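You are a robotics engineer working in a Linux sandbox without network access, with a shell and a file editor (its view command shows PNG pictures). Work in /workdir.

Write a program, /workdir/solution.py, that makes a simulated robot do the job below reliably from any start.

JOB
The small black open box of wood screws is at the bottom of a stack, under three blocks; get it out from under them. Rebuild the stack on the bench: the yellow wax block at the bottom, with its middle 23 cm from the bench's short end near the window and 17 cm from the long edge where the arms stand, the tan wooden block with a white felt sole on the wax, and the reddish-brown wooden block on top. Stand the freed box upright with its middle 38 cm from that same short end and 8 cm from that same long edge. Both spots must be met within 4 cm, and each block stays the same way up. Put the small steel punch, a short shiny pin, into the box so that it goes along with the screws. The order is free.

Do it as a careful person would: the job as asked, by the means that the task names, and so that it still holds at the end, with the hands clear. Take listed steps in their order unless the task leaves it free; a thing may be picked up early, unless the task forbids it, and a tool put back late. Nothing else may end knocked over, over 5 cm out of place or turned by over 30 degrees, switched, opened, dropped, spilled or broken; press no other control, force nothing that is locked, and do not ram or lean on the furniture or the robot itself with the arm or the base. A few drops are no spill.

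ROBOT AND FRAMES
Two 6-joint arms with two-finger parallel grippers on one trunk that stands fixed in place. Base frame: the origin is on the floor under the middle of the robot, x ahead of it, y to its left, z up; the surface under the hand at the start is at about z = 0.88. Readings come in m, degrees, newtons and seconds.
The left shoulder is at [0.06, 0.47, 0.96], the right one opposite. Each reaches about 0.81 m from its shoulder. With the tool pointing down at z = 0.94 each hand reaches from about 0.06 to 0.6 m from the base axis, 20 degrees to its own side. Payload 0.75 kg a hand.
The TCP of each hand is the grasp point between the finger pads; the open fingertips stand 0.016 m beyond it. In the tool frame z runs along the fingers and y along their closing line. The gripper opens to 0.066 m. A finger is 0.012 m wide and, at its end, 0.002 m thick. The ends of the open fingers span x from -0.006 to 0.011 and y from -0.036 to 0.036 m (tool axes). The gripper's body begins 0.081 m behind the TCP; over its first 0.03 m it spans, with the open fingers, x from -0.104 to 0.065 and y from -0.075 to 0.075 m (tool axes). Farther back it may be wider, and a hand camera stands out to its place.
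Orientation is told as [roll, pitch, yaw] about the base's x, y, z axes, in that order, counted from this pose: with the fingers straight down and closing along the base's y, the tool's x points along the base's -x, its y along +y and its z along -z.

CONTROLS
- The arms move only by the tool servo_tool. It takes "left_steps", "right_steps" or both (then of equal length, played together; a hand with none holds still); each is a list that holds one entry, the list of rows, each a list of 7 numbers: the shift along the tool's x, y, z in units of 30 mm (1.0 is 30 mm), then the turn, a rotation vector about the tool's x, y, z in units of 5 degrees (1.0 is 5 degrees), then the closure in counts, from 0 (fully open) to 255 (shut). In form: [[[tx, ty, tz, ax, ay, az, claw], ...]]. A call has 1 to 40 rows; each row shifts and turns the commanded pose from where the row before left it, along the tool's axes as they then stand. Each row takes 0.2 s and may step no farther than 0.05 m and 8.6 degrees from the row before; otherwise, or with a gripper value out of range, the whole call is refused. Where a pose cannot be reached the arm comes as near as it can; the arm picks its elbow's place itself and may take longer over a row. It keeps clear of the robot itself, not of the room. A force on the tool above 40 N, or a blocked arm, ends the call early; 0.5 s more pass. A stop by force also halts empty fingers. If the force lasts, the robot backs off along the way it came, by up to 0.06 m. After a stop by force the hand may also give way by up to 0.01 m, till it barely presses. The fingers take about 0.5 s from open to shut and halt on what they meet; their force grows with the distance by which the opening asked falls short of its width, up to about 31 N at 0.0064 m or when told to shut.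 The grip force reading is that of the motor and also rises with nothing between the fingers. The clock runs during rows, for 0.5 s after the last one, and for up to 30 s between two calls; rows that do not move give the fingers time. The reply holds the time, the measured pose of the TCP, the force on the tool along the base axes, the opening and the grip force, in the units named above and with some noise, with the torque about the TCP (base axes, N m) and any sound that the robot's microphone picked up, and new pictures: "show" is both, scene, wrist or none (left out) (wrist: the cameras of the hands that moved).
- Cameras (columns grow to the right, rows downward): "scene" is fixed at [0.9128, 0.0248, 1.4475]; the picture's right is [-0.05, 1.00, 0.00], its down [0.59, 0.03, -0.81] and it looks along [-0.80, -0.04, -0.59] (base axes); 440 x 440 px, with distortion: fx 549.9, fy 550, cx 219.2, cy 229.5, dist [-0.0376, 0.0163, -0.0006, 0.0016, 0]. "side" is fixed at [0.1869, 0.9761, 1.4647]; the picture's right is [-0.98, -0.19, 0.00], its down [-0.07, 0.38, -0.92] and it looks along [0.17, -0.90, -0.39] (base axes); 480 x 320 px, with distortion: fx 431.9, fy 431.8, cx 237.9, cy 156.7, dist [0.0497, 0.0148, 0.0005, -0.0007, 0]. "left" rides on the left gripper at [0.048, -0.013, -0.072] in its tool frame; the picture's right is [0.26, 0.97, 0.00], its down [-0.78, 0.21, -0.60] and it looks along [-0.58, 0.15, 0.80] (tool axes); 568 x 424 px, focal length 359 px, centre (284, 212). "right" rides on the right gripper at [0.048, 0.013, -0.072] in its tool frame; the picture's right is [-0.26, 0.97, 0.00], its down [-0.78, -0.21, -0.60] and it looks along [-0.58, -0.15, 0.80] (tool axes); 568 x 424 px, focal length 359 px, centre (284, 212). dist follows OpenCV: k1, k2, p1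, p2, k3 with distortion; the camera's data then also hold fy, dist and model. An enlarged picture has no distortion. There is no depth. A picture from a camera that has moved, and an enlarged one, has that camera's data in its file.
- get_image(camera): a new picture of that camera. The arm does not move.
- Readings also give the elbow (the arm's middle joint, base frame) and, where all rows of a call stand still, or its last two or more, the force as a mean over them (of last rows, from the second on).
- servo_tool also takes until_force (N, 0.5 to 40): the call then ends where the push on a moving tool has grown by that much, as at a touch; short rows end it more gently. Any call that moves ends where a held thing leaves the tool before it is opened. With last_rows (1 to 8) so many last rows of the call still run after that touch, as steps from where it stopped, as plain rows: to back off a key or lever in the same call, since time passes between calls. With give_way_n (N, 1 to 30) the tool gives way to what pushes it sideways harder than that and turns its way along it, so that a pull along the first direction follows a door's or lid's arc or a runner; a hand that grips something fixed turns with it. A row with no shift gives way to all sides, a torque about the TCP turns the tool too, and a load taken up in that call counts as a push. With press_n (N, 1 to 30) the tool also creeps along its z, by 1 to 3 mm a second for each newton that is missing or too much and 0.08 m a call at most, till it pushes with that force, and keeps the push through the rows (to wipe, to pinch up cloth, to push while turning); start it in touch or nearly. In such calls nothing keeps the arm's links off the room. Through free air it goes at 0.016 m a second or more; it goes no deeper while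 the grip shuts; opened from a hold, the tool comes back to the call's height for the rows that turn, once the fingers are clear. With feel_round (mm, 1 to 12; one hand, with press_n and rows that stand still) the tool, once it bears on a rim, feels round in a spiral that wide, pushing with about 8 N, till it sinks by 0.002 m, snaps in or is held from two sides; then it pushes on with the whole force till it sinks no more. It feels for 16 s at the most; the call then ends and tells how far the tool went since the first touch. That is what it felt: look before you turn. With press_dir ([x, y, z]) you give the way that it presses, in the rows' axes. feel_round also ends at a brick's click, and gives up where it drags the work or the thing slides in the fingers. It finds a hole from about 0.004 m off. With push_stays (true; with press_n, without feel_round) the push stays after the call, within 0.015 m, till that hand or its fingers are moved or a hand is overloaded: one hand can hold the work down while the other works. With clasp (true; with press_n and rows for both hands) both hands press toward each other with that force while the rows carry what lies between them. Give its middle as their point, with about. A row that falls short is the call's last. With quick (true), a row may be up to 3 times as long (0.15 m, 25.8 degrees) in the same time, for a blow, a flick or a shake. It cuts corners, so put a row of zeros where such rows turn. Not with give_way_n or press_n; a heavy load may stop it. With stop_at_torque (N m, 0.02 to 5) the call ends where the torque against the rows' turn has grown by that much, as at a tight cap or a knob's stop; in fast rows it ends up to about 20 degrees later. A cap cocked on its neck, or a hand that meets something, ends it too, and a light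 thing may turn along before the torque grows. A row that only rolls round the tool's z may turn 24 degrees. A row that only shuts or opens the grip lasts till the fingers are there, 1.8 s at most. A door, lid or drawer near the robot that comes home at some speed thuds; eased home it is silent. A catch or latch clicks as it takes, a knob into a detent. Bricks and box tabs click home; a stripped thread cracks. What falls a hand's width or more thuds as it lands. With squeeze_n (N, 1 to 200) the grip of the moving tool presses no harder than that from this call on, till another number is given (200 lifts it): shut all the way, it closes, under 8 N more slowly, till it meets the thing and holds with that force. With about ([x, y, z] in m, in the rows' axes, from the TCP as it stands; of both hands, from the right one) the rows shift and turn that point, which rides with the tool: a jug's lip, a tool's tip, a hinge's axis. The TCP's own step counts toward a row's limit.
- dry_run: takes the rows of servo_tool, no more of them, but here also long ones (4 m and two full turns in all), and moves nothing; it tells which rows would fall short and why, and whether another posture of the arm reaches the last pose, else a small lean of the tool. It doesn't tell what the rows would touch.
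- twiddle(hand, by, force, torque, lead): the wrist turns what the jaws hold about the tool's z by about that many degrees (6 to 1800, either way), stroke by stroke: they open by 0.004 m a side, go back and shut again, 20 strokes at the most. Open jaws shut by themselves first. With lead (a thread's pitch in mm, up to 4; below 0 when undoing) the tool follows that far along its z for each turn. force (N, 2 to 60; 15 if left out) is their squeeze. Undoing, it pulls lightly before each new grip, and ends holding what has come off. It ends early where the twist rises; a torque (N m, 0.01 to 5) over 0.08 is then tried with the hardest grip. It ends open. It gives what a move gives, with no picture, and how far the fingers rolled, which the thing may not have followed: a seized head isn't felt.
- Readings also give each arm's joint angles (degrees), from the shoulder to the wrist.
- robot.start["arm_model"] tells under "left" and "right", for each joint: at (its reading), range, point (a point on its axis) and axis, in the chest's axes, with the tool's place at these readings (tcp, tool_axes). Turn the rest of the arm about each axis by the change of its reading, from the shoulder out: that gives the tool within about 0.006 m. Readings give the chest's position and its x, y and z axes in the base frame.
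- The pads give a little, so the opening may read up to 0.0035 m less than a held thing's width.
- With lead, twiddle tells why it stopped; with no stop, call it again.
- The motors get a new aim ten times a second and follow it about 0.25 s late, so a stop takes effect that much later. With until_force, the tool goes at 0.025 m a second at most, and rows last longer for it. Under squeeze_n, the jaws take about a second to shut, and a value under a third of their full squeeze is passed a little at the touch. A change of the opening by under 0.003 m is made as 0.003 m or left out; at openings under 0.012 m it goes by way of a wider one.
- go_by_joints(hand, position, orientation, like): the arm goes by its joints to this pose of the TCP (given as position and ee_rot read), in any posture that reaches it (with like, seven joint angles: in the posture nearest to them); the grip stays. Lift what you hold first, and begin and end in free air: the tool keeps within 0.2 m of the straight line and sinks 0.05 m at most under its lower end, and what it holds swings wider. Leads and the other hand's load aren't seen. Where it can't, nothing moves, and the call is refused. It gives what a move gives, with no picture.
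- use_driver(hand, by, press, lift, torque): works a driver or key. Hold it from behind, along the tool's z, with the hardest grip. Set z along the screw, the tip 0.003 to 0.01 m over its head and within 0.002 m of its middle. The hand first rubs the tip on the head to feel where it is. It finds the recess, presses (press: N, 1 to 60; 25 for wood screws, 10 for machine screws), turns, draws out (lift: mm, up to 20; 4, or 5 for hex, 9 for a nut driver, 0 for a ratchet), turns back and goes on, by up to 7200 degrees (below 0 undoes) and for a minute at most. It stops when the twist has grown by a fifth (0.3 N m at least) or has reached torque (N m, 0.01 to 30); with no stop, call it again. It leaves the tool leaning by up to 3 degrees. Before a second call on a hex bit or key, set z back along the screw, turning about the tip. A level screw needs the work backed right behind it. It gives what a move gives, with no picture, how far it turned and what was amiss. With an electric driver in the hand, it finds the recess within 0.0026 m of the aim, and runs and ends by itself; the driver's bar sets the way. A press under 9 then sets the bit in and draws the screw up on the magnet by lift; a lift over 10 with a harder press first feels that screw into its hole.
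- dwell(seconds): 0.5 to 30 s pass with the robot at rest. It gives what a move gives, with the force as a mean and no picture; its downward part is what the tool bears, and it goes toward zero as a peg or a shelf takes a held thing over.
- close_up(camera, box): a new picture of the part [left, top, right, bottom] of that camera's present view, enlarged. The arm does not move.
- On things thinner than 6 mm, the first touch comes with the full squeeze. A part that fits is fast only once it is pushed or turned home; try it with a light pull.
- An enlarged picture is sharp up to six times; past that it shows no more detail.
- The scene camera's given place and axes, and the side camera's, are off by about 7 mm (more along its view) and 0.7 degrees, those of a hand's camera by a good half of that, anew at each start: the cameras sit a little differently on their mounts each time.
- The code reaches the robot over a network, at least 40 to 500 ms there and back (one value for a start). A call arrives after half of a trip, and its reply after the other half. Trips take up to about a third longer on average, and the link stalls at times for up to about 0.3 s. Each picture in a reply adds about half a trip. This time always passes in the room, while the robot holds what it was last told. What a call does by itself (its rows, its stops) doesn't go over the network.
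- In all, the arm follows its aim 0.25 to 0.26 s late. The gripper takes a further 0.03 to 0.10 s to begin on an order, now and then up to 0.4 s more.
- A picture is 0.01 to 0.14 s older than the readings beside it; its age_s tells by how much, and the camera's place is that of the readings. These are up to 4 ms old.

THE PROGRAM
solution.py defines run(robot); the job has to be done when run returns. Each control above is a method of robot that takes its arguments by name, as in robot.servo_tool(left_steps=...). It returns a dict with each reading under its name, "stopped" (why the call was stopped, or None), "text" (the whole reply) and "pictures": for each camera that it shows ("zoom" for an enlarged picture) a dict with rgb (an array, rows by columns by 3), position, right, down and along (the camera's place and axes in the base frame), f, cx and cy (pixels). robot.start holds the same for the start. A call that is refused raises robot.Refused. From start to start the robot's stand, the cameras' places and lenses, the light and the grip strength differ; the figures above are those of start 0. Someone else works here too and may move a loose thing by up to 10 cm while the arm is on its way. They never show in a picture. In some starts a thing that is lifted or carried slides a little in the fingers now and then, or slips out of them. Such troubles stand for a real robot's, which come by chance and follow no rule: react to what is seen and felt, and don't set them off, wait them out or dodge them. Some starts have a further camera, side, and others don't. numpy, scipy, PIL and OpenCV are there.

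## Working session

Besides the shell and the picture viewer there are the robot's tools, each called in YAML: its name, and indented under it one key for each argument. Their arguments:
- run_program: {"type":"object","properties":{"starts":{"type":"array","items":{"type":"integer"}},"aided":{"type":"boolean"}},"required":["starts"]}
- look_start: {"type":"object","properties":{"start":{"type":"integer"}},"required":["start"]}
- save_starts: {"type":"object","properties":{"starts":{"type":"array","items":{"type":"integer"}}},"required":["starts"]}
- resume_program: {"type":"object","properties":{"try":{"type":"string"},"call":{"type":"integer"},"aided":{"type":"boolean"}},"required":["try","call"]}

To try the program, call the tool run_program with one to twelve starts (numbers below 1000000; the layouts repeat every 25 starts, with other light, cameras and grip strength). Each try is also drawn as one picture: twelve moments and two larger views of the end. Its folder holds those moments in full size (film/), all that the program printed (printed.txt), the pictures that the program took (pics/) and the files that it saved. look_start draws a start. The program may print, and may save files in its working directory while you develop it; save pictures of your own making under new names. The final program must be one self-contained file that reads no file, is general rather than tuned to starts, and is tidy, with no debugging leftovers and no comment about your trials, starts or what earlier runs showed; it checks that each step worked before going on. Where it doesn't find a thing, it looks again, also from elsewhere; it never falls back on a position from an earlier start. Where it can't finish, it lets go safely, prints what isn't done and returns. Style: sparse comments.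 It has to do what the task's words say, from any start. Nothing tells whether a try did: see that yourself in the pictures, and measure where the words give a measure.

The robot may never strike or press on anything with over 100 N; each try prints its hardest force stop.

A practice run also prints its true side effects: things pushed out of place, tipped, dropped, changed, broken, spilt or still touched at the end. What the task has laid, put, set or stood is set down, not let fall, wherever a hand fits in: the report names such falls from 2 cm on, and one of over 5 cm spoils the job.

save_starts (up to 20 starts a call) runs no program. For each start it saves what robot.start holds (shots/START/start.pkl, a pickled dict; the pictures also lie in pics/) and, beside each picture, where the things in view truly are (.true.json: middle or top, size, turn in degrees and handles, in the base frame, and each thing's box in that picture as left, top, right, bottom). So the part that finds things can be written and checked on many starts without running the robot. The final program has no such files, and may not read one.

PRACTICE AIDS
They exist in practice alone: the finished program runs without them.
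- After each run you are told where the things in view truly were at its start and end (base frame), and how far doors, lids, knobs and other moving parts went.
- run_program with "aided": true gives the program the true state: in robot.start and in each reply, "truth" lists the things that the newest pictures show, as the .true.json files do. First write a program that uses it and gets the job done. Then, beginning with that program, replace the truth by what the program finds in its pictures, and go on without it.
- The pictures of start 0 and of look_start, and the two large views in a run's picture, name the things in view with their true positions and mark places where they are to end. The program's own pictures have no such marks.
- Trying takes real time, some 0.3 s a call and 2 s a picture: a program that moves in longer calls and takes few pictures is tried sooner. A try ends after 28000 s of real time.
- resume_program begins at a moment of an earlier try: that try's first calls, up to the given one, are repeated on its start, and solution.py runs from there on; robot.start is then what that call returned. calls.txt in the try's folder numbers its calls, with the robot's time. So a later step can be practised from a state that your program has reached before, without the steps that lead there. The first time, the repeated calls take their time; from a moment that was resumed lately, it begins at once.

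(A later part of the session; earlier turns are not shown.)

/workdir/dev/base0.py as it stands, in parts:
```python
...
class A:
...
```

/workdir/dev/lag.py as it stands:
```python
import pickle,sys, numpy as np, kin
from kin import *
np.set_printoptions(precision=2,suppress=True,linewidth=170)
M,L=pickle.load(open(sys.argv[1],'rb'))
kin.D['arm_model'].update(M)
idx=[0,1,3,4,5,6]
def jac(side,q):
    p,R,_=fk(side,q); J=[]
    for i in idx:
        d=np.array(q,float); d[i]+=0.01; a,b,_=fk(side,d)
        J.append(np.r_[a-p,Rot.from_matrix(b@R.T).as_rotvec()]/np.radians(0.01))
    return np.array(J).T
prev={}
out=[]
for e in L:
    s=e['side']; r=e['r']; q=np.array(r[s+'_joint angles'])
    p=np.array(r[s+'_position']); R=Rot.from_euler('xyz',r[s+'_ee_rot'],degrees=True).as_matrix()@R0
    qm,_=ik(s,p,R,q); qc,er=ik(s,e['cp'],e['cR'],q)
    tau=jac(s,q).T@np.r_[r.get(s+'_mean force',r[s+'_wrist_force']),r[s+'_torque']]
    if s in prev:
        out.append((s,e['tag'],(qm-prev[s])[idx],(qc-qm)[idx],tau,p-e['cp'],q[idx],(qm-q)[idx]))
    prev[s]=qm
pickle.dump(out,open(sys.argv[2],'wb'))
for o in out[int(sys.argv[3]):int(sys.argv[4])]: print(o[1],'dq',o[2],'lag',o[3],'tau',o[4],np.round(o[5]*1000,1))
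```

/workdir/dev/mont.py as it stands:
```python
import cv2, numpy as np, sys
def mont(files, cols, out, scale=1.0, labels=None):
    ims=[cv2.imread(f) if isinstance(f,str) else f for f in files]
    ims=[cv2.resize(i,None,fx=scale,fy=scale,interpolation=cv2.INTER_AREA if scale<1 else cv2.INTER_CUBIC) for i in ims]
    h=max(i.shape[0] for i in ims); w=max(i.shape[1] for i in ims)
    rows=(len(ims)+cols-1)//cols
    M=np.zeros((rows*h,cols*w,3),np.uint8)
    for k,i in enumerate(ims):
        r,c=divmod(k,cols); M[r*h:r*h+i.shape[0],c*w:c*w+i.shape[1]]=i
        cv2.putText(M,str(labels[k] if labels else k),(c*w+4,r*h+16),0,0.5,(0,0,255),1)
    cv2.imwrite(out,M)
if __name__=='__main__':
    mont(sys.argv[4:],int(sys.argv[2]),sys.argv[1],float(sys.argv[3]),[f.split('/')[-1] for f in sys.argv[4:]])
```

View /workdir/dev/o.png

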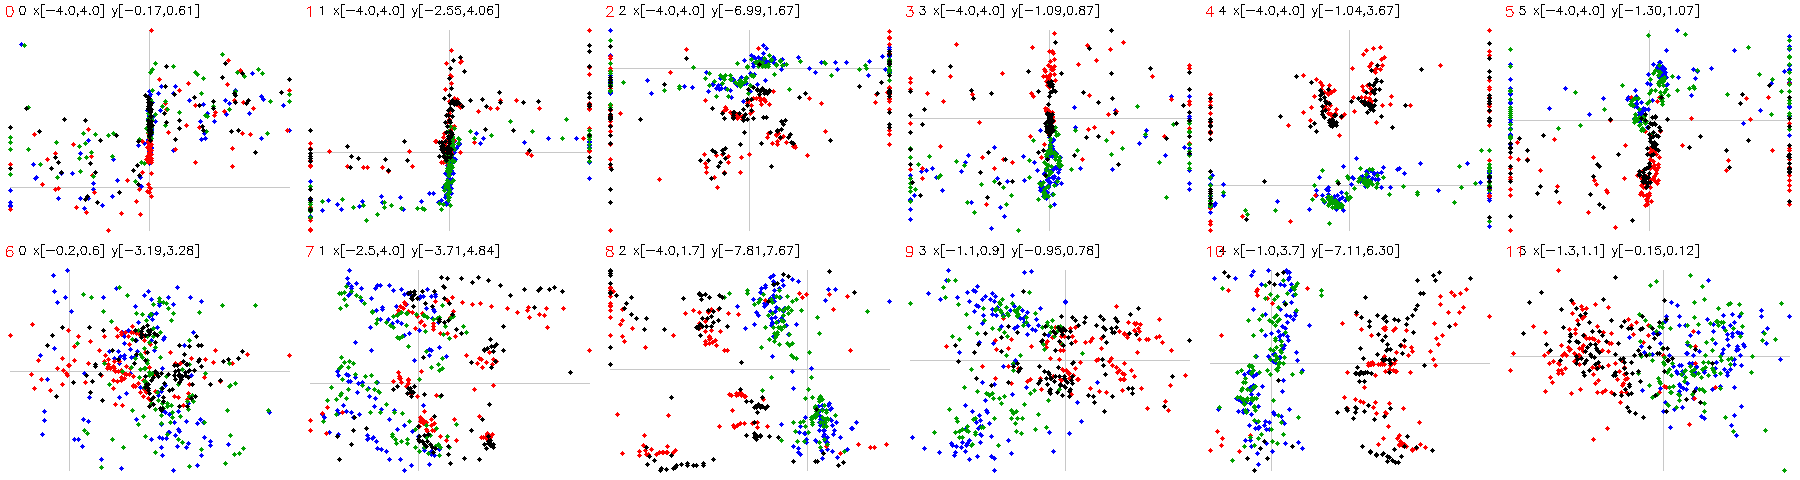

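```bash
cd /workdir/dev; python3 lag.py ../runs/004_start0/log.pkl l0.pkl 108 140 | sed 's/tau \[[^]]*\]//'; python3 - <<'E'
import pickle,numpy as np
np.set_printoptions(precision=2,suppress=True,linewidth=170)
O=pickle.load(open('l0.pkl','rb'))
for o in O[105:140:3]: print(o[6],o[7])
for o in O[5:60:5]: print(o[6],o[7])
M,L=pickle.load(open('../runs/004_start0/log.pkl','rb'))
for e in L:
    t=[l for l in e['r']['text'].split('\n') if not l.startswith(('left_','right_','time','chest'))and 'allow a turn' not in l]
    if t: print(e['side'],e['cp'],t)
E
```

```text
uz dq [ 0.01 -0.23 -0.36 -0.19  0.48  0.4 ] lag [ 0.17 -1.59 -0.72 -0.67  0.09  0.62]  [ -1.4  -0.7 -17. ]
 dq [ -3.68 -23.04   7.82  -2.25  13.45   4.9 ] lag [ 0.56 -0.96 -0.14 -0.82  0.16  1.  ]  [ 3.8  0.2 -5.8]
r dq [ -1.64  12.15 -26.22  -1.82  14.68  -3.5 ] lag [ 0.05  1.65 -2.72 -0.84  1.43 -0.47]  [-1.8 -0.8  2.1]
r dq [ 2.42 -5.   15.97  3.26 -6.18  2.76] lag [ 0.34 -2.54  1.6  -0.17 -1.04  0.26]  [  4.1  -0.9 -15.6]
r dq [ -2.69 -10.48  19.47  -1.58 -15.14   0.26] lag [ 0.13 -2.25  1.28 -0.49 -0.84  0.27]  [  2.5  -3.1 -14.1]
r dq [ 0.47  3.83 -8.56  1.1   6.37 -1.14] lag [ 0.3   0.47 -0.02 -0.1  -0.08  0.  ]  [0.9 2.6 4.2]
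r dq [ 1.87  2.32 -1.8  -0.24 -3.07  0.03] lag [ 0.29 -0.08  0.8  -0.38 -0.73 -0.17]  [0.7 1.5 3.2]
r dq [ 1.84 -6.22 14.   -1.93 -5.7   3.4 ] lag [ 0.28 -1.8   0.38 -0.38 -0.35  0.28]  [  2.3  -0.7 -14.8]
r dq [-0.4  -0.2  -7.27  1.79  4.68 -0.13] lag [-0.05  0.34 -0.1  -0.13  0.02 -0.12]  [-1.2 -0.1  2.4]
r dq [-2.7   2.21  0.24 -3.64 -1.69 -0.52] lag [-0.01 -0.02  0.87 -0.49 -0.85  0.27]  [-1.7 -0.7  3.9]
r dq [-0.28  0.7  -2.26  7.09 -1.   -2.74] lag [-0.11  0.34 -0.17  0.17 -0.24 -0.23]  [-1.5  0.9  2.1]
r dq [  1.29   9.35 -21.87  -3.64  17.15   0.22] lag [ 0.32  0.05  0.52 -0.59 -0.24  0.22]  [0.6 0.9 2.7]
r dq [  2.65  -6.81  19.56  -4.19 -13.13   5.97] lag [ 0.21 -2.55  1.35 -0.49 -0.85  0.44]  [  2.8  -3.  -17.2]
r dq [-0.82 -7.19 14.92 -0.01 -5.59  0.31] lag [-0.1  -2.14  1.02 -0.33 -0.92 -0.13]  [  0.3  -3.4 -14. ]
r dq [ -1.81   9.4  -22.78   4.53   9.16  -4.35] lag [-0.1   0.07  0.45 -0.24 -0.25 -0.27]  [-1.3 -1.2  3. ]
r dq [ 0.04  5.25 -9.15 -1.34  7.64  2.86] lag [ 0.13  0.81 -0.85 -0.4   0.6   0.01]  [-0.4  0.4  3.3]
r dq [ -2.61  -7.61  14.1    0.94 -10.98  -3.78] lag [-0.   -2.16  0.66 -0.4  -0.54 -0.25]  [  1.5  -3.5 -17.5]
r dq [  0.44  12.17 -24.29   1.26  15.21  -2.64] lag [ 0.33  4.06 -6.99 -0.08  3.67 -0.78]  [0.  5.1 4.3]
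r dq [  2.24 -14.87  29.32  -0.15 -12.43   5.46] lag [ 0.5   0.3  -3.29 -0.25  2.15 -0.33]  [  2.4   3.  -14.6]
r dq [-0.64 -4.53  9.41 -2.   -7.81 -1.52] lag [ 0.03  0.14 -2.84 -0.03  2.15 -0.76]  [ -0.2   0.3 -13.9]
r dq [-3.31  4.87 -9.98  3.97  2.58 -6.09] lag [ 0.21  2.58 -3.93 -0.09  2.83 -0.44]  [-1.3  3.6  3.6]
r dq [ 2.22  0.31  2.16 -0.55 -0.38  7.61] lag [ 0.4   0.   -2.72 -0.17  1.79 -0.03]  [  1.9   2.6 -14.6]
r dq [ 2.13 -3.44  6.91  1.66 -4.94 -1.62] lag [ 0.29  0.05 -2.67  0.04  1.88 -0.44]  [  1.4   2.7 -14. ]
r dq [ 1.09 -1.16  0.53 -8.18  4.21  4.2 ] lag [ 0.41  0.05 -2.82 -0.04  2.48 -0.56]  [  3.1   1.7 -14.4]
r dq [ -1.68   5.84 -13.35   4.16   5.12  -3.75] lag [ 0.12  2.82 -4.31  0.14  3.08 -0.47]  [-0.8  3.5  4.3]
r dq [-0.    0.02 -2.58 -1.08  4.21  1.19] lag [ 0.33  2.56 -4.82 -0.43  3.16  0.02]  [-0.5  3.5 -1.3]
 dq [-0.22  0.05 -0.24 -0.13 -0.56 -2.58] lag [ 0.06  1.42 -3.86  0.11  2.22 -0.98]  [-0.6  2.3 -6.8]
dz dq [-0.04  0.13  0.78  0.07 -0.65 -0.05] lag [ 0.1   0.88 -3.3   0.07  1.97 -0.75]  [ 0.2  1.7 -9. ]
dz dq [-0.06 -0.15  1.27  0.07 -1.01 -0.03] lag [ 0.16  0.66 -3.32  0.02  2.11 -0.55]  [  0.9   1.5 -11.2]
dz dq [ 0.02 -0.18  1.64  0.05 -1.32  0.11] lag [ 0.13  0.49 -3.75 -0.01  2.59 -0.49]  [  1.2   0.7 -15. ]
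dz dq [ 0.   -0.13  0.65 -0.05 -0.6   0.  ] lag [ 0.13  0.31 -3.26  0.05  2.37 -0.34]  [  1.6   0.5 -14.1]
dz dq [-0.04 -0.19  1.06  0.09 -0.79  0.13] lag [ 0.17  0.21 -3.22 -0.02  2.37 -0.31]  [  1.7   0.6 -14.9]
[ 30.5  20.3  87.4  35.5  59.9 106. ] [-0.    0.02 -0.02  0.04 -0.04 -0.03]
[ 30.5  19.9  86.5  35.   61.  107. ] [-0.01 -0.01 -0.08 -0.01  0.07  0.03]
[ 48.4  38.9  34.2  -9.  102.5  45.1] [-0.03  0.15 -0.29 -0.05  0.17  0.04]
[48.  34.8 42.8 -9.8 90.9 44.3] [ 0.02 -0.08  0.22  0.03 -0.07 -0.01]
[ 46.8  30.5  50.  -13.5  88.2  47.1] [-0.03  0.   -0.01 -0.05 -0.08 -0.06]
[ 50.4  33.7  45.6 -14.3  91.   50.5] [ 0.02  0.04 -0.19  0.01  0.14 -0.02]
[ 47.8  41.2  28.3 -11.1 102.4  49.3] [ 0.03 -0.    0.09 -0.01 -0.05 -0.  ]
[47.9 30.9 47.6 -9.1 94.1 48.4] [ 0.01 -0.01 -0.07  0.04  0.06 -0.05]
[46.2 31.5 49.2 -7.7 88.5 48.4] [-0.03  0.04 -0.08  0.06  0.05 -0.06]
[ 47.7  32.9  43.  -10.   93.1  47.2] [ 0.01 -0.11  0.21 -0.   -0.16 -0.03]
[ 47.4  32.8  41.4 -11.1  95.8  45.7] [ 0.05  0.18 -0.23 -0.04  0.14  0.03]
[ 47.4  32.5  44.8 -11.   93.   45.9] [ 0.02  0.02 -0.07 -0.07  0.02 -0.09]
[ 38.4  34.9  48.8  29.4  80.1 126.7] [ 0.03 -0.05  0.02 -0.02 -0.07  0.  ]
[ 39.   45.7  24.2  26.2  88.7 134.9] [-0.02  0.12 -0.24 -0.03  0.08 -0.01]
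[ 39.5  34.8  49.6  25.3  69.8 127.6] [-0.01  0.09 -0.14  0.07  0.09 -0.06]
[ 38.7  31.8  59.3  29.5  69.7 121.4] [-0.    0.01  0.04  0.06 -0.03  0.  ]
[ 36.7  31.1  57.8  31.8  70.7 121.9] [-0.07 -0.02  0.07  0.02 -0.02 -0.08]
[ 38.8  35.1  45.4  27.5  77.3 128.1] [ 0.03  0.01  0.07 -0.04 -0.05  0.06]
[ 38.9  35.   49.8  27.9  74.2 126.3] [-0.06  0.05 -0.02  0.02  0.05  0.01]
[ 38.9  34.9  53.1  28.3  71.5 124.8] [-0.01  0.01 -0.09 -0.04  0.06  0.07]
[ 38.9  34.8  51.3  28.2  73.5 125.9] [-0.01 -0.06  0.07 -0.   -0.08  0.04]
[ 38.9  34.8  46.9  27.8  76.7 127.6] [-0.03  0.05 -0.01  0.01 -0.04 -0.01]
[ 30.7  21.   88.1  36.1  58.4 104.8] [ 0.04 -0.01  0.03  0.04 -0.08 -0.07]
left [0.47 0.09 1.06] ['left hand out of reach, approached as far as the arm can: row 2 (row 2: the arm is stretched; short by 0.004 m and 1.0 degrees)']
```

```bash
cd /workdir/dev; cat > play.py <<'E'
import pickle,sys, numpy as np
from scipy.spatial.transform import Rotation as Rot
from scipy.optimize import least_squares
import cv2
np.set_printoptions(precision=2,suppress=True,linewidth=170)
R0=np.diag([-1.,1,-1]); idx=[0,1,3,4,5,6]
rod=lambda v: cv2.Rodrigues(np.asarray(v,float))[0]
class K:
    def __init__(s,m):
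        s.ax=np.array(m['axis'])[idx]; s.ax/=np.linalg.norm(s.ax,axis=1)[:,None]
        s.pt=np.array(m['point'])[idx]+[0,0,.96]; s.at=np.array(m['at'])[idx]; s.tcp=np.array(m['tcp'])+[0,0,.96]
        s.R=Rot.from_matrix(np.array(m['tool_axes']).T).as_matrix()
    def fk(s,q):
        R=np.eye(3); t=np.zeros(3); A=[];P=[]
        for a,p,d in zip(s.ax,s.pt,np.radians(q-s.at)):
            A.append(R@a);P.append(R@p+t); r=rod(a*d); t=R@(p-r@p)+t; R=R@r
        p=R@s.tcp+t; A=np.array(A)
        return p,R@s.R,np.c_[np.cross(A,p-np.array(P)),A].T
    def ik(s,p,R,q):
        q=np.array(q,float)
        for i in range(30):
            a,b,J=s.fk(q); e=np.r_[p-a,cv2.Rodrigues(R@b.T)[0].ravel()]
            if np.abs(e).max()<2e-5: break
            q+=np.clip(np.degrees(np.linalg.solve(J.T@J+1e-7*np.eye(6),J.T@e)),-15,15)
        return q
if __name__=='__main__':
 for f,st in(('004_start0',0),('004_start27',2)):
  M,L=pickle.load(open(f'../runs/{f}/log.pkl','rb'))
  for side in('right','left'):
    k=K(M[side]); E=[e for e in L if e['side']==side]
    cut=[i for i,e in enumerate(E) if 'out of reach' in e['r']['text']]
    if cut: E=E[:cut[0]]
    Q=np.array([e['r'][side+'_joint angles'] for e in E])[:,idx]
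    P=np.array([e['r'][side+'_position'] for e in E])
    print('fk err',np.abs(np.array([k.fk(q)[0] for q in Q])-P).max(0)*1000, 'maxF',max(np.linalg.norm(e['r'][side+'_wrist_force']) for e in E))
    p0=k.tcp
    def cmdq(x):
        r=rod(np.radians(x[:3]))
        return np.array([k.ik(r@(e['cp']-p0)+p0+x[3:6]/1000,r@e['cR'],q) for e,q in zip(E,Q)])
    dq=np.diff(Q,axis=0,prepend=Q[:1]); big=np.abs(dq)>np.array([.5,1.5,1.5,1.5,1.5,1.5])
    def res(x):
        lag=cmdq(x)-Q
        return np.r_[((lag-x[6:12]-x[12:18]*np.sign(dq))*big).ravel(),x[:6]*0.05]
    s=least_squares(res,np.zeros(18),loss='soft_l1',f_scale=0.1,diff_step=None,x_scale=1,jac=lambda x:np.array([(res(x+0.05*np.eye(18)[i])-res(x-0.05*np.eye(18)[i]))/0.1 for i in range(18)]).T,max_nfev=8)
    r=s.fun[:-6].reshape(-1,6)
    print(f,side,'E',s.x[:6],'\n   bias',s.x[6:12],'band',s.x[12:],'rms',np.sqrt((r**2).sum(0)/big.sum(0)),'start rot',np.degrees(cv2.Rodrigues(k.R@R0.T)[0].ravel()),p0)
E
time python3 play.py
```

```text
fk err [0.61 0.52 0.85] maxF 36.20455772413192
004_start0 right E [ 0.71 -0.4   0.67  0.15 -0.26  1.08] 
   bias [ 0.25 -0.44 -0.96  0.2   0.03 -0.41] band [0.14 1.02 0.52 0.22 0.26 0.21] rms [0.08 0.3  0.34 0.2  0.26 0.21] start rot [-0.69  0.38  0.02] [ 0.26 -0.12  1.12]
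fk err [0.54 0.29 0.64] maxF 35.1576449723243
004_start0 left E [-0.14  0.52  0.47 -0.14  0.09 -0.21] 
   bias [-0.09 -1.25  1.08 -0.03 -0.46  0.39] band [0.15 1.13 0.46 0.24 0.38 0.22] rms [0.06 0.28 0.51 0.21 0.24 0.1 ] start rot [0.42 0.18 0.01] [0.26 0.12 1.12]
fk err [0.61 0.68 0.89] maxF 33.81538111569941
004_start27 right E [ 0.75 -0.25  0.33  0.05 -1.06  2.67] 
   bias [ 0.17 -0.66 -0.66  0.24 -0.05 -0.28] band [0.12 1.21 0.45 0.18 0.21 0.25] rms [0.08 0.25 0.34 0.15 0.24 0.18] start rot [-0.52  0.29  0.07] [ 0.27 -0.1   1.12]
fk err [0.37 0.54 0.63] maxF 39.36254564938604
004_start27 left E [-0.24  0.32  0.25 -0.02  0.01 -0.09] 
   bias [ 0.05 -0.71  0.39 -0.03 -0.27  0.28] band [0.11 1.06 0.38 0.17 0.14 0.3 ] rms [0.07 0.35 0.65 0.11 0.4  0.09] start rot [ 0.77  0.36 -0.05] [0.28 0.07 1.12]
real	0m28.193s
user	0m29.537s
sys	0m0.064s
```

```bash
cd /workdir; mkdir -p src; cat > src/a_head.py <<'E'
import cv2
import numpy as np
from scipy.spatial.transform import Rotation

UP = np.array([0.0, 0.0, 1.0])
DOWNWARD = np.diag([-1.0, 1.0, -1.0])
FULL_OPEN = 0.066


class Trouble(Exception):
    pass


def rod(v):
    return cv2.Rodrigues(np.asarray(v, float))[0]


def rotvec(R):
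    return Rotation.from_matrix(R).as_rotvec()


def rot_z(degrees):
    return rod(UP * np.radians(degrees))


def unit(v):
    return v / np.linalg.norm(v, axis=-1, keepdims=True)


def leaning(heading, lean):
    """Tool axes with the fingers leaning toward the heading and the camera on the leading side."""
    return rot_z(heading) @ rod([0, -np.radians(lean), 0]) @ DOWNWARD @ rot_z(180)
E
cat > src/b_arm.py <<'E'


class Arm:
    """One arm, moved along straight lines with the friction play of its joints made up for."""

    JOINTS = [0, 1, 3, 4, 5, 6]
    PLAY = np.array([0.13, 1.1, 0.45, 0.2, 0.25, 0.25])
    SAG = np.array([0.05, -0.75, -0.1, 0.0, 0.0, 0.0])
    FINE = np.array([0.04, 0.08, 0.1, 0.1, 0.1, 0.1])
    REACH = 0.597

    def __init__(self, robot, side):
        self.robot, self.side = robot, side
        model, chest = robot.start["arm_model"][side], np.array(robot.start["chest position"])
        self.axes = unit(np.array(model["axis"])[self.JOINTS])
        self.points = np.array(model["point"])[self.JOINTS] + chest
        self.zero = np.array(model["at"])[self.JOINTS]
        self.limits = np.array(model["range"])[self.JOINTS]
        self.tcp0 = np.array(model["tcp"]) + chest
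        self.axes0 = Rotation.from_matrix(np.array(model["tool_axes"]).T).as_matrix()
        self.shoulder = self.points[1]
        self.hand_length = np.linalg.norm(self.tcp0 - self.points[4])
        self.claw = 0
        self.lag = np.array([self.SAG - self.PLAY, self.SAG + self.PLAY])
        self.read(robot.start)
        self.aim = (self.p, self.R)

    def read(self, reply):
        self.reply = reply
        self.p = np.array(reply[self.side + "_position"])
        self.R = Rotation.from_euler("xyz", reply[self.side + "_ee_rot"], degrees=True).as_matrix() @ DOWNWARD
        self.q = np.array(reply[self.side + "_joint angles"])[self.JOINTS]
        self.opening = reply[self.side + "_opening"]

    def forward(self, q):
        R, t, axes, points = np.eye(3), np.zeros(3), [], []
        for axis, point, angle in zip(self.axes, self.points, np.radians(q - self.zero)):
            axes.append(R @ axis)
            points.append(R @ point + t)
            turn = rod(axis * angle)
            t, R = R @ (point - turn @ point) + t, R @ turn
        p = R @ self.tcp0 + t
        return p, R @ self.axes0, np.c_[np.cross(axes, p - np.array(points)), axes].T

    def inverse(self, p, R, q):
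        for _ in range(25):
            at, axes, J = self.forward(q)
            error = np.r_[p - at, cv2.Rodrigues(R @ axes.T)[0].ravel()]
            if np.abs(error).max() < 3e-5:
                break
            q = q + np.clip(np.degrees(np.linalg.solve(J.T @ J + 1e-6 * np.eye(6), J.T @ error)), -15, 15)
        return q

    def stretch(self, p, R):
        return np.linalg.norm(p - self.hand_length * R[:, 2] - self.shoulder)

    def line(self, start, end, step):
        turn = rotvec(start[1].T @ end[1])
        n = int(max(1, np.ceil(np.linalg.norm(end[0] - start[0]) / step),
                    np.ceil(np.degrees(np.linalg.norm(turn)) / 6)))
        return [(start[0] + (end[0] - start[0]) * k / n, start[1] @ rod(turn * k / n)) for k in range(1, n + 1)]

    def play(self, rows, **options):
        for first in range(0, len(rows), 40):
            self.read(self.robot.servo_tool(**{self.side + "_steps": [rows[first:first + 40]]}, **options))
            if self.reply["stopped"]:
                break
        return self.reply

    def follow(self, poses, learn=True):
        q = self.inverse(self.p, self.R, self.q)
        low, high = self.lag
        side = np.clip(2 * (self.inverse(*self.aim, q) - q - low) / (high - low) - 1, -1, 1)
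        rows, run = [], np.zeros(6)
        for pose in poses:
            ahead = self.inverse(*pose, q)
            side = np.clip(side + 2 * (ahead - q) / self.FINE, -1, 1)
            run = np.where((ahead - q) * run > 0, run, 0) + ahead - q
            q = ahead
            aim_q = q + low + (high - low) * (side + 1) / 2
            aim = self.forward(aim_q)[:2]
            for p, R in self.line(self.aim, aim, 0.045):
                rows.append([*(self.aim[1].T @ (p - self.aim[0]) / 0.03),
                             *(np.degrees(rotvec(self.aim[1].T @ R)) / 5), self.claw])
                self.aim = (p, R)
        self.play(rows + [[0] * 6 + [self.claw]])
        if self.reply["stopped"] or "out of reach" in self.reply["text"]:
            self.aim = (self.p, self.R)
            return False
        if learn:
            miss = np.clip(q - self.inverse(self.p, self.R, q), -1.5, 1.5)
            self.lag[1] += 0.8 * miss * (run > self.FINE)
            self.lag[0] += 0.8 * miss * (run < -self.FINE)
            middle = self.lag.mean(0)
            half = np.clip((self.lag[1] - self.lag[0]) / 2, 0.5 * self.PLAY, 1.5 * self.PLAY)
            self.lag = np.array([middle - half, middle + half])
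        return True

    def move(self, p, R=None, step=0.02, learn=True):
        return self.follow(self.line((self.p, self.R), (np.array(p, float), self.R if R is None else R), step), learn)

    def settle(self, p, R, within=0.0012, step=0.02):
        for _ in range(4):
            if not self.move(p, R, step):
                return False
            if np.linalg.norm(self.p - p) < within:
                break
        return True

    def swing(self, p, R, like):
        euler = Rotation.from_matrix(R @ DOWNWARD.T).as_euler("xyz", degrees=True)
        self.read(self.robot.go_by_joints(hand=self.side, position=list(p), orientation=list(euler),
                                          like=list(np.insert(like, 2, 0.0))))
        self.aim = (np.array(p, float), R)

    def fingers(self, width, **options):
        self.claw = int(round(255 * np.clip(1 - width / FULL_OPEN, 0, 1)))
        self.play([[0] * 6 + [self.claw]] * 3, **options)
        return self.opening
E
cat > src/z_record.py <<'E'


class _Recorder:
    def __init__(self, robot):
        self._r, self.log = robot, []
        self.start, self.Refused = robot.start, robot.Refused

    def __getattr__(self, name):
        f = getattr(self._r, name)

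        def call(**k):
            try:
                r = f(**k)
            except self.Refused as e:
                self.log.append((name, k, {"refused": str(e)}))
                print("   [refused]", name, e)
                raise
            self.log.append((name, k, r))
            extra = [l for l in r.get("text", "").split("\n") if not l.startswith(("left_", "right_", "time", "chest")) and "allow a turn" not in l]
            if name in ("servo_tool", "go_by_joints", "dwell") and (extra or r.get("stopped")):
                print("   [%d t=%s]" % (len(self.log), r.get("time")), r.get("stopped"), extra)
            return r
        return call


_run = run


def run(robot):
    import pickle
    global REC
    REC = _Recorder(robot)
    try:
        _run(REC)
    finally:
        pickle.dump((robot.start, REC.log), open("log.pkl", "wb"))
E
cat > dev/t1.py <<'E'


def run(robot):
    np.set_printoptions(precision=1,suppress=True,linewidth=170)
    T={}
    def truth(r):
        for t in r.get('truth',[]): T[t['name']]=t
    def snap(a,tag,*more):
        for c in (a.side,)+more:
            r=robot.get_image(camera=c); truth(r)
        print('snap',len(robot.log),tag,a.p*1000,a.opening,a.reply[a.side+'_grip_force'],a.reply[a.side+'_wrist_force'])
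    def go(a,p,R,**k):
        n=len(robot.log); p=np.array(p); a.move(p,R,**{x:y for x,y in k.items() if x=='step'}); e1=a.p-p
        if np.linalg.norm(e1)>0.0012: a.settle(p,R)
        print('  go first',e1*1000,'final',(a.p-p)*1000,len(robot.log)-n,'rot',np.degrees(rotvec(a.R@R.T)),np.round(a.lag[:,:3],2).tolist())
    truth(robot.start)
    b=np.array(T['assembly end']['top']); ex,ey=b[0]-0.35,b[1]-0.64
    goal=np.array([ex+0.17,ey+0.23,0.88])
    a=Arm(robot,'right'); l=Arm(robot,'left')
    l.move([0.30,0.25,1.12])
    R=leaning(90,38)
    a.swing(np.array([0.40,-0.14,1.10]),R,np.array([35,20,70,30,70,120.]))
    snap(a,'high')
    z=0.88
    for name in('beeswax block','waxing block','cherry block'):
        c=np.array(T[name]['centre']); h=T[name]['size'][2]
        g=c+[0,-0.005,-h/2+0.0165+0.004]
        go(a,g+[0,-0.03,0.06],R); snap(a,name+' view')
        go(a,g+[0,-0.005,0.033],R); snap(a,name+' pre')
        go(a,g,R,step=0.008); snap(a,name+' at')
        a.fingers(0,squeeze_n=20); snap(a,name+' closed')
        a.move(g+[0,-0.003,0.02],R,step=0.008); snap(a,name+' lifted','scene'); print(T[name])
        a.move([goal[0],goal[1]+0.04,g[2]+0.02],R)
        t=np.array([goal[0],goal[1]-0.005,z+0.0205])
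        go(a,t+[0,0,0.025],R); snap(a,name+' over')
        a.move(t+[0,0,-0.003],R,step=0.005,learn=False); snap(a,name+' down','scene'); print((a.p-t)*1000,T[name])
        a.fingers(0.066); a.move(t+[0,-0.005,0.05],R,step=0.01); snap(a,name+' left','scene'); print(T[name])
        a.move([goal[0],goal[1],1.03],R); snap(a,name+' above')
        z+=h
    a.move([0.33,-0.25,1.10],R); snap(a,'corner')
    c=np.array(T['box of wood screws']['centre'])
    R=leaning(0,30)
    l.swing(np.array([0.36,0.12,1.08]),R,np.array([55,20,70,-20,80,-120.])); snap(l,'lhigh'); 
    go(l,[c[0]-0.03,c[1]+0.04,1.0],R); snap(l,'boxview')
    go(l,[c[0]-0.02,c[1]+0.025,0.965],R); snap(l,'boxview2')
    g=c+[-0.005,0.03,0.026]
    l.fingers(0.03)
    go(l,g+[0,0,0.03],R); snap(l,'boxpre')
    go(l,g,R,step=0.006); snap(l,'boxat')
    l.fingers(0,squeeze_n=200); snap(l,'boxclosed','side')
    l.move(g+[0,0,0.025],R,step=0.006); snap(l,'boxlift','side','scene');print(T['box of wood screws'])
    t=np.array([ex+0.08,ey+0.38,0.906])+g-c
    l.move(t+[0,0,0.025],R,step=0.012); snap(l,'boxover','scene');print(T['box of wood screws'])
    l.move(t+[0,0,-0.004],R,step=0.005,learn=False); snap(l,'boxdown','scene');print(T['box of wood screws'])
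    l.fingers(0.03); l.move(t+[0,0,0.06],R,step=0.01); l.fingers(0.066); snap(l,'boxleft','scene');print(T['box of wood screws'])
    l.move([0.36,0.14,1.02],R); snap(l,'punchhigh')
    pu=T['centre punch']; print(pu); c=np.array(pu['centre'])
    hd=(pu['yaw']+90+90)%180-90
    R=leaning(hd,5)
    g=np.array([c[0],c[1],0.88+0.017])
    go(l,g+[0,0,0.07],R); snap(l,'punchview')
    go(l,g+[0,0,0.025],R); snap(l,'punchpre')
    l.fingers(0.03)
    for dz in(0.008,0.004,0,-0.004):
        l.move(g+[0,0,dz],R,step=0.004,learn=False); print(dz,(l.p-g)*1000,l.reply['left_wrist_force'])
    snap(l,'punchat'); l.fingers(0,squeeze_n=20); snap(l,'punchclosed')
    l.move(g+[0,0,0.075],R,step=0.01); snap(l,'punchlift','scene'); print(T['centre punch'])
    c=np.array(T['box of wood screws']['centre']); R=leaning(0,15)
    go(l,[c[0],c[1],0.97],R); snap(l,'punchover')
    for z in(0.945,0.935,0.93,0.925,0.92,0.915):
        l.move([c[0],c[1],z],R,step=0.004,learn=False); print(z,l.p*1000,l.reply['left_wrist_force'])
    snap(l,'punchin'); print(T['centre punch'])
    l.fingers(0.025); l.move([c[0],c[1],0.98],R,step=0.01); l.fingers(0.066); snap(l,'punchleft'); print(T['centre punch'])
    l.move([c[0]-0.02,c[1]+0.02,0.99],leaning(0,35)); snap(l,'final')
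    l.move([0.30,0.2,1.1])
E
cat src/a_head.py src/b_arm.py dev/t1.py src/z_record.py > solution.py
```

```text
(no output)
```

run_program:
  starts: [1]
  aided: true

```text
start 1: the program ran to its end; ended at 222 s after 182 calls; force stops 0; side effects: none; picture: runs/005_start1/film.png
truly, at the start (base frame, m): beeswax block middle [0.43, 0.03, 0.985], turned -90.0 degrees; assembly end top [0.575, 0.295, 0.88], turned -90.0 degrees; waxing block middle [0.43, 0.03, 0.961], turned -90.0 degrees; cherry block middle [0.43, 0.03, 0.94], turned -90.0 degrees; box of wood screws middle [0.43, 0.03, 0.906], turned 0.0 degrees; centre punch middle [0.354, 0.15, 0.885], turned -90.0 degrees; near stile middle [0.54, 0.008, 0.885], turned 180.0 degrees
truly, at the end (base frame, m): beeswax block middle [0.394, -0.117, 0.892], turned -91.0 degrees; assembly end top [0.575, 0.295, 0.88], turned -90.0 degrees; waxing block middle [0.394, -0.116, 0.916], turned -90.0 degrees; cherry block middle [0.392, -0.115, 0.936], turned -90.0 degrees; box of wood screws middle [0.412, 0.014, 0.906], turned 0.0 degrees; centre punch middle [0.414, -0.004, 0.888], turned 87.0 degrees; near stile middle [0.54, 0.008, 0.885], turned 180.0 degrees; grooved top rail middle [0.695, -0.201, 0.885], turned 180.0 degrees; back panel insert middle [0.605, 0.415, 0.9], turned -1.0 degrees; back panel insert middle [0.621, 0.403, 0.903], turned 2.0 degrees
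w': -3.0, 'tilt': 0, 'foot_top_z': [0.88, 0.932]}
snap 137 boxdown [302.1  61.3 950.8] 0.0 24.2 [7.2, -17.4, -0.4]
{'name': 'box of wood screws', 'centre': [0.413, 0.02, 0.906], 'size': [0.112, 0.072, 0.052], 'yaw': -3.0, 'tilt': 0, 'foot_top_z': [0.88, 0.932]}
snap 142 boxleft [ 301.2   64.5 1016.2] 0.066 0.1 [0.7, -2.4, -6.9]
{'name': 'box of wood screws', 'centre': [0.413, 0.02, 0.906], 'size': [0.112, 0.072, 0.052], 'yaw': -3.0, 'tilt': 0, 'foot_top_z': [0.88, 0.932]}
snap 144 punchhigh [ 359.8  139.2 1035.2] 0.066 0.2 [7.0, -14.1, 2.9]
{'name': 'centre punch', 'centre': [0.354, 0.15, 0.885], 'size': [0.014, 0.013, 0.053], 'yaw': -90.0, 'tilt': 86, 'foot_top_z': [0.876, 0.894]}
  go first [ 0.7 -0.8  9.7] final [ 0.3 -0.2  0.1] 3 rot [-0.1 -0.   0.2] [[0.03, -1.25, -0.6], [0.25, 0.7, 0.53]]
snap 148 punchview [354.3 149.8 967.1] 0.066 0.0 [3.2, -2.4, 7.2]
  go first [-0.8  0.6  1.6] final [-0.3 -0.3 -0.8] 2 rot [ 0.1  0.2 -0.3] [[0.02, -1.25, -0.6], [0.25, 0.78, 0.47]]
snap 151 punchpre [353.7 149.7 921.2] 0.066 0.0 [-10.3, 11.7, -1.9]
0.008 [ 1.3 -0.4  8.3] [3.0, -2.9, 6.4]
0.004 [ 1.7 -0.9  5.2] [2.4, -2.6, 6.8]
0 [ 1.2 -1.1  0.7] [2.9, -1.8, 6.0]
-0.004 [ 1.5 -1.1  0.2] [6.7, -6.3, 16.2]
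snap 157 punchat [355.5 148.9 897.2] 0.0293 0.0 [6.7, -6.3, 16.2]
snap 159 punchclosed [354.  145.7 896.9] 0.0048 19.0 [3.2, -5.4, 10.7]
snap 162 punchlift [354.5 149.8 973.4] 0.0048 18.8 [-1.9, 0.6, -9.3]
{'name': 'centre punch', 'centre': [0.354, 0.143, 0.962], 'size': [0.014, 0.013, 0.053], 'yaw': 101.0, 'tilt': 85, 'foot_top_z': [0.951, 0.973]}
  go first [ 0.   1.  -2.2] final [ 0.4  0.4 -0.9] 5 rot [ 0.2 -0.1  0.2] [[0.04, -1.74, -0.18], [0.27, 0.58, 0.29]]
snap 168 punchover [413.4  20.4 969.1] 0.0048 19.0 [-1.6, 3.3, -8.8]
0.945 [413.1  19.7 946.3] [15.4, -22.3, 4.5]
0.935 [413.7  18.9 938.2] [3.5, -5.3, 6.4]
0.93 [413.4  19.  931.5] [-4.6, 7.0, 1.2]
0.925 [413.5  18.6 930. ] [5.3, -7.9, -1.4]
0.92 [412.9  19.7 921.4] [17.4, -25.2, 2.0]
0.915 [413.7  19.4 918.5] [3.8, -5.0, 6.7]
snap 175 punchin [413.7  19.4 918.5] 0.0048 19.1 [3.8, -5.0, 6.7]
{'name': 'centre punch', 'centre': [0.412, 0.011, 0.907], 'size': [0.014, 0.013, 0.053], 'yaw': 71.0, 'tilt': 96, 'foot_top_z': [0.896, 0.919]}
snap 179 punchleft [411.2  20.2 980.2] 0.066 0.2 [-15.2, 23.0, -6.9]
{'name': 'centre punch', 'centre': [0.414, -0.004, 0.888], 'size': [0.014, 0.013, 0.053], 'yaw': 87.0, 'tilt': 86, 'foot_top_z': [0.877, 0.899]}
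snap 181 final [392.8  40.3 992.7] 0.066 0.0 [10.9, -21.7, 2.4]
```

```bash
cd /workdir/runs/005_start1; sed -e "s/'size': \[[^]]*\], //; s/'name': //; s/, 'box.*//" printed.txt | head -84 | cut -c1-200; ls pics | wc -l; du -sh .; df -h /workdir | tail -1; cat > /workdir/dev/sheet.py <<'E'
import sys,pickle,cv2,numpy as np
from mont import mont
def load(run):
    import glob
    return pickle.load(open(glob.glob(f'/workdir/runs/{run}*/log.pkl')[0],'rb'))
def pics(run):
    st,L=load(run)
    return [(i+1,k.get('camera',c),p) for i,(n,k,r) in enumerate(L) for c,p in r.get('pictures',{}).items()]
if __name__=='__main__':
    run,cams,lo,hi,cols,sc=sys.argv[1:7]
    P=[p for p in pics(run) if p[1] in cams.split(',') and int(lo)<=p[0]<=int(hi)]
    mont([p[2]['rgb'][...,::-1].copy() for p in P],int(cols),'/workdir/dev/o.png',float(sc),[f'{p[0]} {p[1]}' for p in P])
E
cd /workdir/dev; python3 sheet.py 005_start1 right 0 200 6 0.55; mv o.png o2.png;  python3 sheet.py 005_start1 left 0 200 5 0.65
```

```text
snap 3 high [ 403.6 -137.6 1081.2] 0.066 0.0 [18.0, 10.9, 6.7]
  go first [-0.4  0.5 -7.8] final [-0.1 -0.2  0. ] 4 rot [ 0.2  0.2 -0.2] [[-0.16, -2.92, -0.23], [0.05, -0.33, 0.55]]
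snap 8 beeswax block view [ 429.9   -5.2 1053.5] 0.066 0.0 [18.5, 15.9, 4.8]
  go first [ 0.  -2.9 -2.9] final [-1.9 -0.5  0.1] 5 rot [0.1 0.  0.3] [[-0.11, -2.63, -1.26], [0.17, 0.11, 0.09]]
snap 14 beeswax block pre [ 428.1   19.5 1026.6] 0.066 0.0 [-10.9, -11.6, -2.3]
  go first [-1.9 -0.6 -4.6] final [ 0.7 -0.3  0.9] 4 rot [ 0.1  0.1 -0.4] [[-0.01, -2.6, -1.69], [0.23, 0.08, -0.34]]
snap 19 beeswax block at [430.7  24.7 994.4] 0.066 0.1 [-15.1, -15.9, -4.7]
snap 21 beeswax block closed [430.7  25.  994.3] 0.0481 17.7 [-6.9, -7.8, 0.1]
snap 24 beeswax block lifted [ 430.1   21.8 1010.6] 0.0481 18.1 [-0.6, -0.1, -11.0]
{'beeswax block', 'centre': [0.43, 0.027, 1.002], 'yaw': -90.0, 'tilt': 0, 'foot_top_z': [0.99, 1.014]}
  go first [ 0.4  0.6 -0.8] final [ 0.4  0.6 -0.8] 1 rot [-0.1  0.2  0.1] [[0.05, -2.61, -1.5], [0.23, -0.15, -0.15]]
snap 27 beeswax block over [ 395.4 -119.4  924.7] 0.0478 16.7 [3.8, 2.9, 6.5]
snap 30 beeswax block down [ 396.1 -119.4  901.8] 0.0476 16.8 [2.1, 0.4, 7.9]
[1.1 0.6 1.3] {'beeswax block', 'centre': [0.394, -0.117, 0.892], 'yaw': -91.0, 'tilt': 1, 'foot_top_z': [0.88, 0.905]}
snap 34 beeswax block left [ 395.5 -122.6  956. ] 0.0656 0.1 [-0.7, 0.1, -10.1]
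{'beeswax block', 'centre': [0.394, -0.117, 0.892], 'yaw': -91.0, 'tilt': 0, 'foot_top_z': [0.88, 0.904]}
snap 36 beeswax block above [ 394.7 -115.  1031.1] 0.0656 0.2 [0.0, -0.3, -9.7]
  go first [-1.  -0.7 -1.3] final [-0.5  0.7  0.2] 2 rot [-0.3 -0.2 -0.3] [[-0.1, -2.35, -1.37], [0.08, 0.05, -0.15]]
snap 39 waxing block view [ 429.5   -4.3 1029.7] 0.0656 0.1 [-19.2, -17.8, -7.6]
  go first [ 2.   1.1 -0.5] final [ 0.7 -0.3  0.7] 4 rot [ 0.1 -0.5  0. ] [[-0.1, -2.82, -0.8], [0.1, -0.43, -0.07]]
snap 44 waxing block pre [ 430.7   19.7 1003.2] 0.0656 0.0 [13.6, 12.2, -1.5]
  go first [-0.8 -0.6  2.5] final [-0.3  0.2  0.7] 2 rot [ 0.1 -0.  -0.1] [[-0.1, -2.82, -0.8], [0.11, -0.12, -0.11]]
snap 47 waxing block at [429.7  25.2 970.2] 0.0656 0.1 [-3.8, -4.9, 3.0]
snap 49 waxing block closed [430.5  25.6 968.7] 0.0562 17.4 [3.4, 2.2, 4.7]
snap 52 waxing block lifted [429.3  21.4 985. ] 0.0562 16.8 [-1.4, -0.9, -10.0]
{'waxing block', 'centre': [0.429, 0.027, 0.978], 'yaw': -91.0, 'tilt': 0, 'foot_top_z': [0.966, 0.99]}
  go first [ 0.2 -0.2  2.3] final [1.  0.2 0.4] 5 rot [0.  0.2 0. ] [[-0.21, -2.39, -1.31], [-0.01, 0.12, -0.2]]
snap 59 waxing block over [ 396.  -119.8  949.9] 0.0562 17.3 [-14.3, -8.2, -1.7]
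snap 62 waxing block down [ 395.6 -119.4  923.3] 0.0562 17.4 [3.9, 0.6, 10.3]
[ 0.6  0.6 -1.2] {'waxing block', 'centre': [0.393, -0.116, 0.916], 'yaw': -90.0, 'tilt': 0, 'foot_top_z': [0.904, 0.928]}
snap 66 waxing block left [ 395.1 -125.2  976.8] 0.066 0.1 [-1.4, -0.4, -10.1]
{'waxing block', 'centre': [0.393, -0.116, 0.916], 'yaw': -90.0, 'tilt': 0, 'foot_top_z': [0.904, 0.928]}
snap 68 waxing block above [ 397.5 -116.  1031.8] 0.066 0.0 [-0.2, -0.1, -9.1]
  go first [-1.9 -0.4 -3.3] final [-0.2  0.6  1.4] 5 rot [ 0.1 -0.1 -0.1] [[-0.17, -2.33, -1.69], [0.02, 0.0, -0.65]]
snap 74 cherry block view [ 429.8   -4.4 1013.4] 0.066 0.1 [-0.8, 0.6, -7.6]
  go first [1.2 0.5 1.9] final [-0.3  0.1 -0.3] 2 rot [-0.   0.2  0.2] [[-0.14, -2.33, -1.51], [-0.01, 0.05, -0.48]]
snap 77 cherry block pre [429.7  20.1 984.7] 0.066 0.0 [-4.0, -2.3, 3.2]
  go first [ 0.6 -0.4 -1.5] final [0.7 0.4 0.2] 3 rot [-0.2  0.1 -0. ] [[-0.14, -2.82, -1.02], [0.15, -0.25, -0.29]]
snap 81 cherry block at [430.7  25.4 952.2] 0.066 0.1 [-1.9, -1.8, -9.8]
snap 83 cherry block closed [431.   26.5 955.3] 0.0448 18.4 [4.3, 3.7, -1.7]
snap 86 cherry block lifted [430.1  22.1 971. ] 0.0448 18.3 [-1.5, -0.8, -10.7]
{'cherry block', 'centre': [0.43, 0.027, 0.958], 'yaw': -91.0, 'tilt': 0, 'foot_top_z': [0.95, 0.967]}
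  go first [-0.4  1.2  2.2] final [0.2 0.  0.7] 3 rot [0.1 0.  0.1] [[-0.23, -2.36, -1.24], [0.16, -0.13, -0.13]]
snap 91 cherry block over [ 395.2 -120.   974.2] 0.0448 18.3 [4.0, 1.2, 7.2]
snap 94 cherry block down [ 393.7 -117.7  949.6] 0.0446 18.1 [2.7, 1.0, 10.0]
[-1.3  2.3  1.1] {'cherry block', 'centre': [0.392, -0.115, 0.937], 'yaw': -90.0, 'tilt': 0, 'foot_top_z': [0.928, 0.945]}
snap 98 cherry block left [ 394.4 -125.8 1000.1] 0.0656 0.0 [-0.2, 1.1, -10.3]
{'cherry block', 'centre': [0.392, -0.115, 0.936], 'yaw': -90.0, 'tilt': 0, 'foot_top_z': [0.928, 0.945]}
snap 100 cherry block above [ 395.3 -114.6 1031. ] 0.0656 0.0 [-0.7, -0.5, -10.0]
snap 102 corner [ 327.5 -249.8 1102.2] 0.0656 0.1 [13.7, 6.5, 4.1]
snap 104 lhigh [ 358.9  122.6 1074.7] 0.066 0.1 [-3.7, 7.4, -1.5]
  go first [-2.5 -0.6 -7.6] final [ 0.4 -0.2 -0.3] 5 rot [ 0.  0. -0.] [[-0.09, -2.61, -0.58], [0.2, -0.11, 0.24]]
snap 110 boxview [400.4  69.8 999.7] 0.066 0.1 [11.5, -20.1, 3.6]
  go first [ 0.4  1.3 -4.4] final [-0.4  0.2 -0.6] 3 rot [ 0.1  0.1 -0.1] [[-0.04, -2.61, -0.71], [0.19, -0.14, 0.11]]
snap 114 boxview2 [409.6  55.2 964.4] 0.066 0.1 [12.5, -20.8, 0.7]
  go first [-1.7  1.4 -3.2] final [ 0.1 -0.2 -0.4] 2 rot [ 0.   0.1 -0. ] [[-0.01, -2.61, -0.9], [0.19, -0.18, 0.11]]
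snap 118 boxpre [425.1  59.8 961.6] 0.03 0.0 [-3.4, 6.2, -5.3]
  go first [-0.5  1.2 -1.3] final [0.9 0.3 1.1] 5 rot [-0.  -0.1 -0.1] [[-0.05, -2.66, -1.18], [0.26, -0.05, -0.35]]
snap 124 boxat [425.9  60.3 933.1] 0.0301 0.3 [-0.2, 0.0, 3.4]
snap 127 boxclosed [427.3  61.3 932.4] 0.0028 30.8 [-0.7, 3.1, 4.4]
snap 131 boxlift [423.5  60.1 945.5] 0.0028 31.1 [0.7, 0.0, -16.1]
{'box of wood screws', 'centre': [0.426, 0.018, 0.918], 'yaw': -3.0, 'tilt': 4, 'foot_top_z': [0.888, 0.947]}
   [132 t=153.9] stopped in row 4 (left hand): the held thing left the tool; the commanded pose is now the measured one ['stopped in row 4 (left hand): the held thing left the tool; the commanded pose
snap 134 boxover [382.1  59.7 962.3] 0.0 24.0 [0.3, -1.0, 1.1]
{'box of wood screws', 'centre': [0.413, 0.02, 0.906], 'yaw': -3.0, 'tilt': 0, 'foot_top_z': [0.88, 0.932]}
snap 137 boxdown [302.1  61.3 950.8] 0.0 24.2 [7.2, -17.4, -0.4]
{'box of wood screws', 'centre': [0.413, 0.02, 0.906], 'yaw': -3.0, 'tilt': 0, 'foot_top_z': [0.88, 0.932]}
snap 142 boxleft [ 301.2   64.5 1016.2] 0.066 0.1 [0.7, -2.4, -6.9]
{'box of wood screws', 'centre': [0.413, 0.02, 0.906], 'yaw': -3.0, 'tilt': 0, 'foot_top_z': [0.88, 0.932]}
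snap 144 punchhigh [ 359.8  139.2 1035.2] 0.066 0.2 [7.0, -14.1, 2.9]
{'centre punch', 'centre': [0.354, 0.15, 0.885], 'yaw': -90.0, 'tilt': 86, 'foot_top_z': [0.876, 0.894]}
  go first [ 0.7 -0.8  9.7] final [ 0.3 -0.2  0.1] 3 rot [-0.1 -0.   0.2] [[0.03, -1.25, -0.6], [0.25, 0.7, 0.53]]
snap 148 punchview [354.3 149.8 967.1] 0.066 0.0 [3.2, -2.4, 7.2]
  go first [-0.8  0.6  1.6] final [-0.3 -0.3 -0.8] 2 rot [ 0.1  0.2 -0.3] [[0.02, -1.25, -0.6], [0.25, 0.78, 0.47]]
snap 151 punchpre [353.7 149.7 921.2] 0.066 0.0 [-10.3, 11.7, -1.9]
0.008 [ 1.3 -0.4  8.3] [3.0, -2.9, 6.4]
0.004 [ 1.7 -0.9  5.2] [2.4, -2.6, 6.8]
0 [ 1.2 -1.1  0.7] [2.9, -1.8, 6.0]
-0.004 [ 1.5 -1.1  0.2] [6.7, -6.3, 16.2]
snap 157 punchat [355.5 148.9 897.2] 0.0293 0.0 [6.7, -6.3, 16.2]
snap 159 punchclosed [354.  145.7 896.9] 0.0048 19.0 [3.2, -5.4, 10.7]
snap 162 punchlift [354.5 149.8 973.4] 0.0048 18.8 [-1.9, 0.6, -9.3]
{'centre punch', 'centre': [0.354, 0.143, 0.962], 'yaw': 101.0, 'tilt': 85, 'foot_top_z': [0.951, 0.973]}
  go first [ 0.   1.  -2.2] final [ 0.4  0.4 -0.9] 5 rot [ 0.2 -0.1  0.2] [[0.04, -1.74, -0.18], [0.27, 0.58, 0.29]]
138
69M	.
/dev/vda        252G  1.6G   80G   2% /
```

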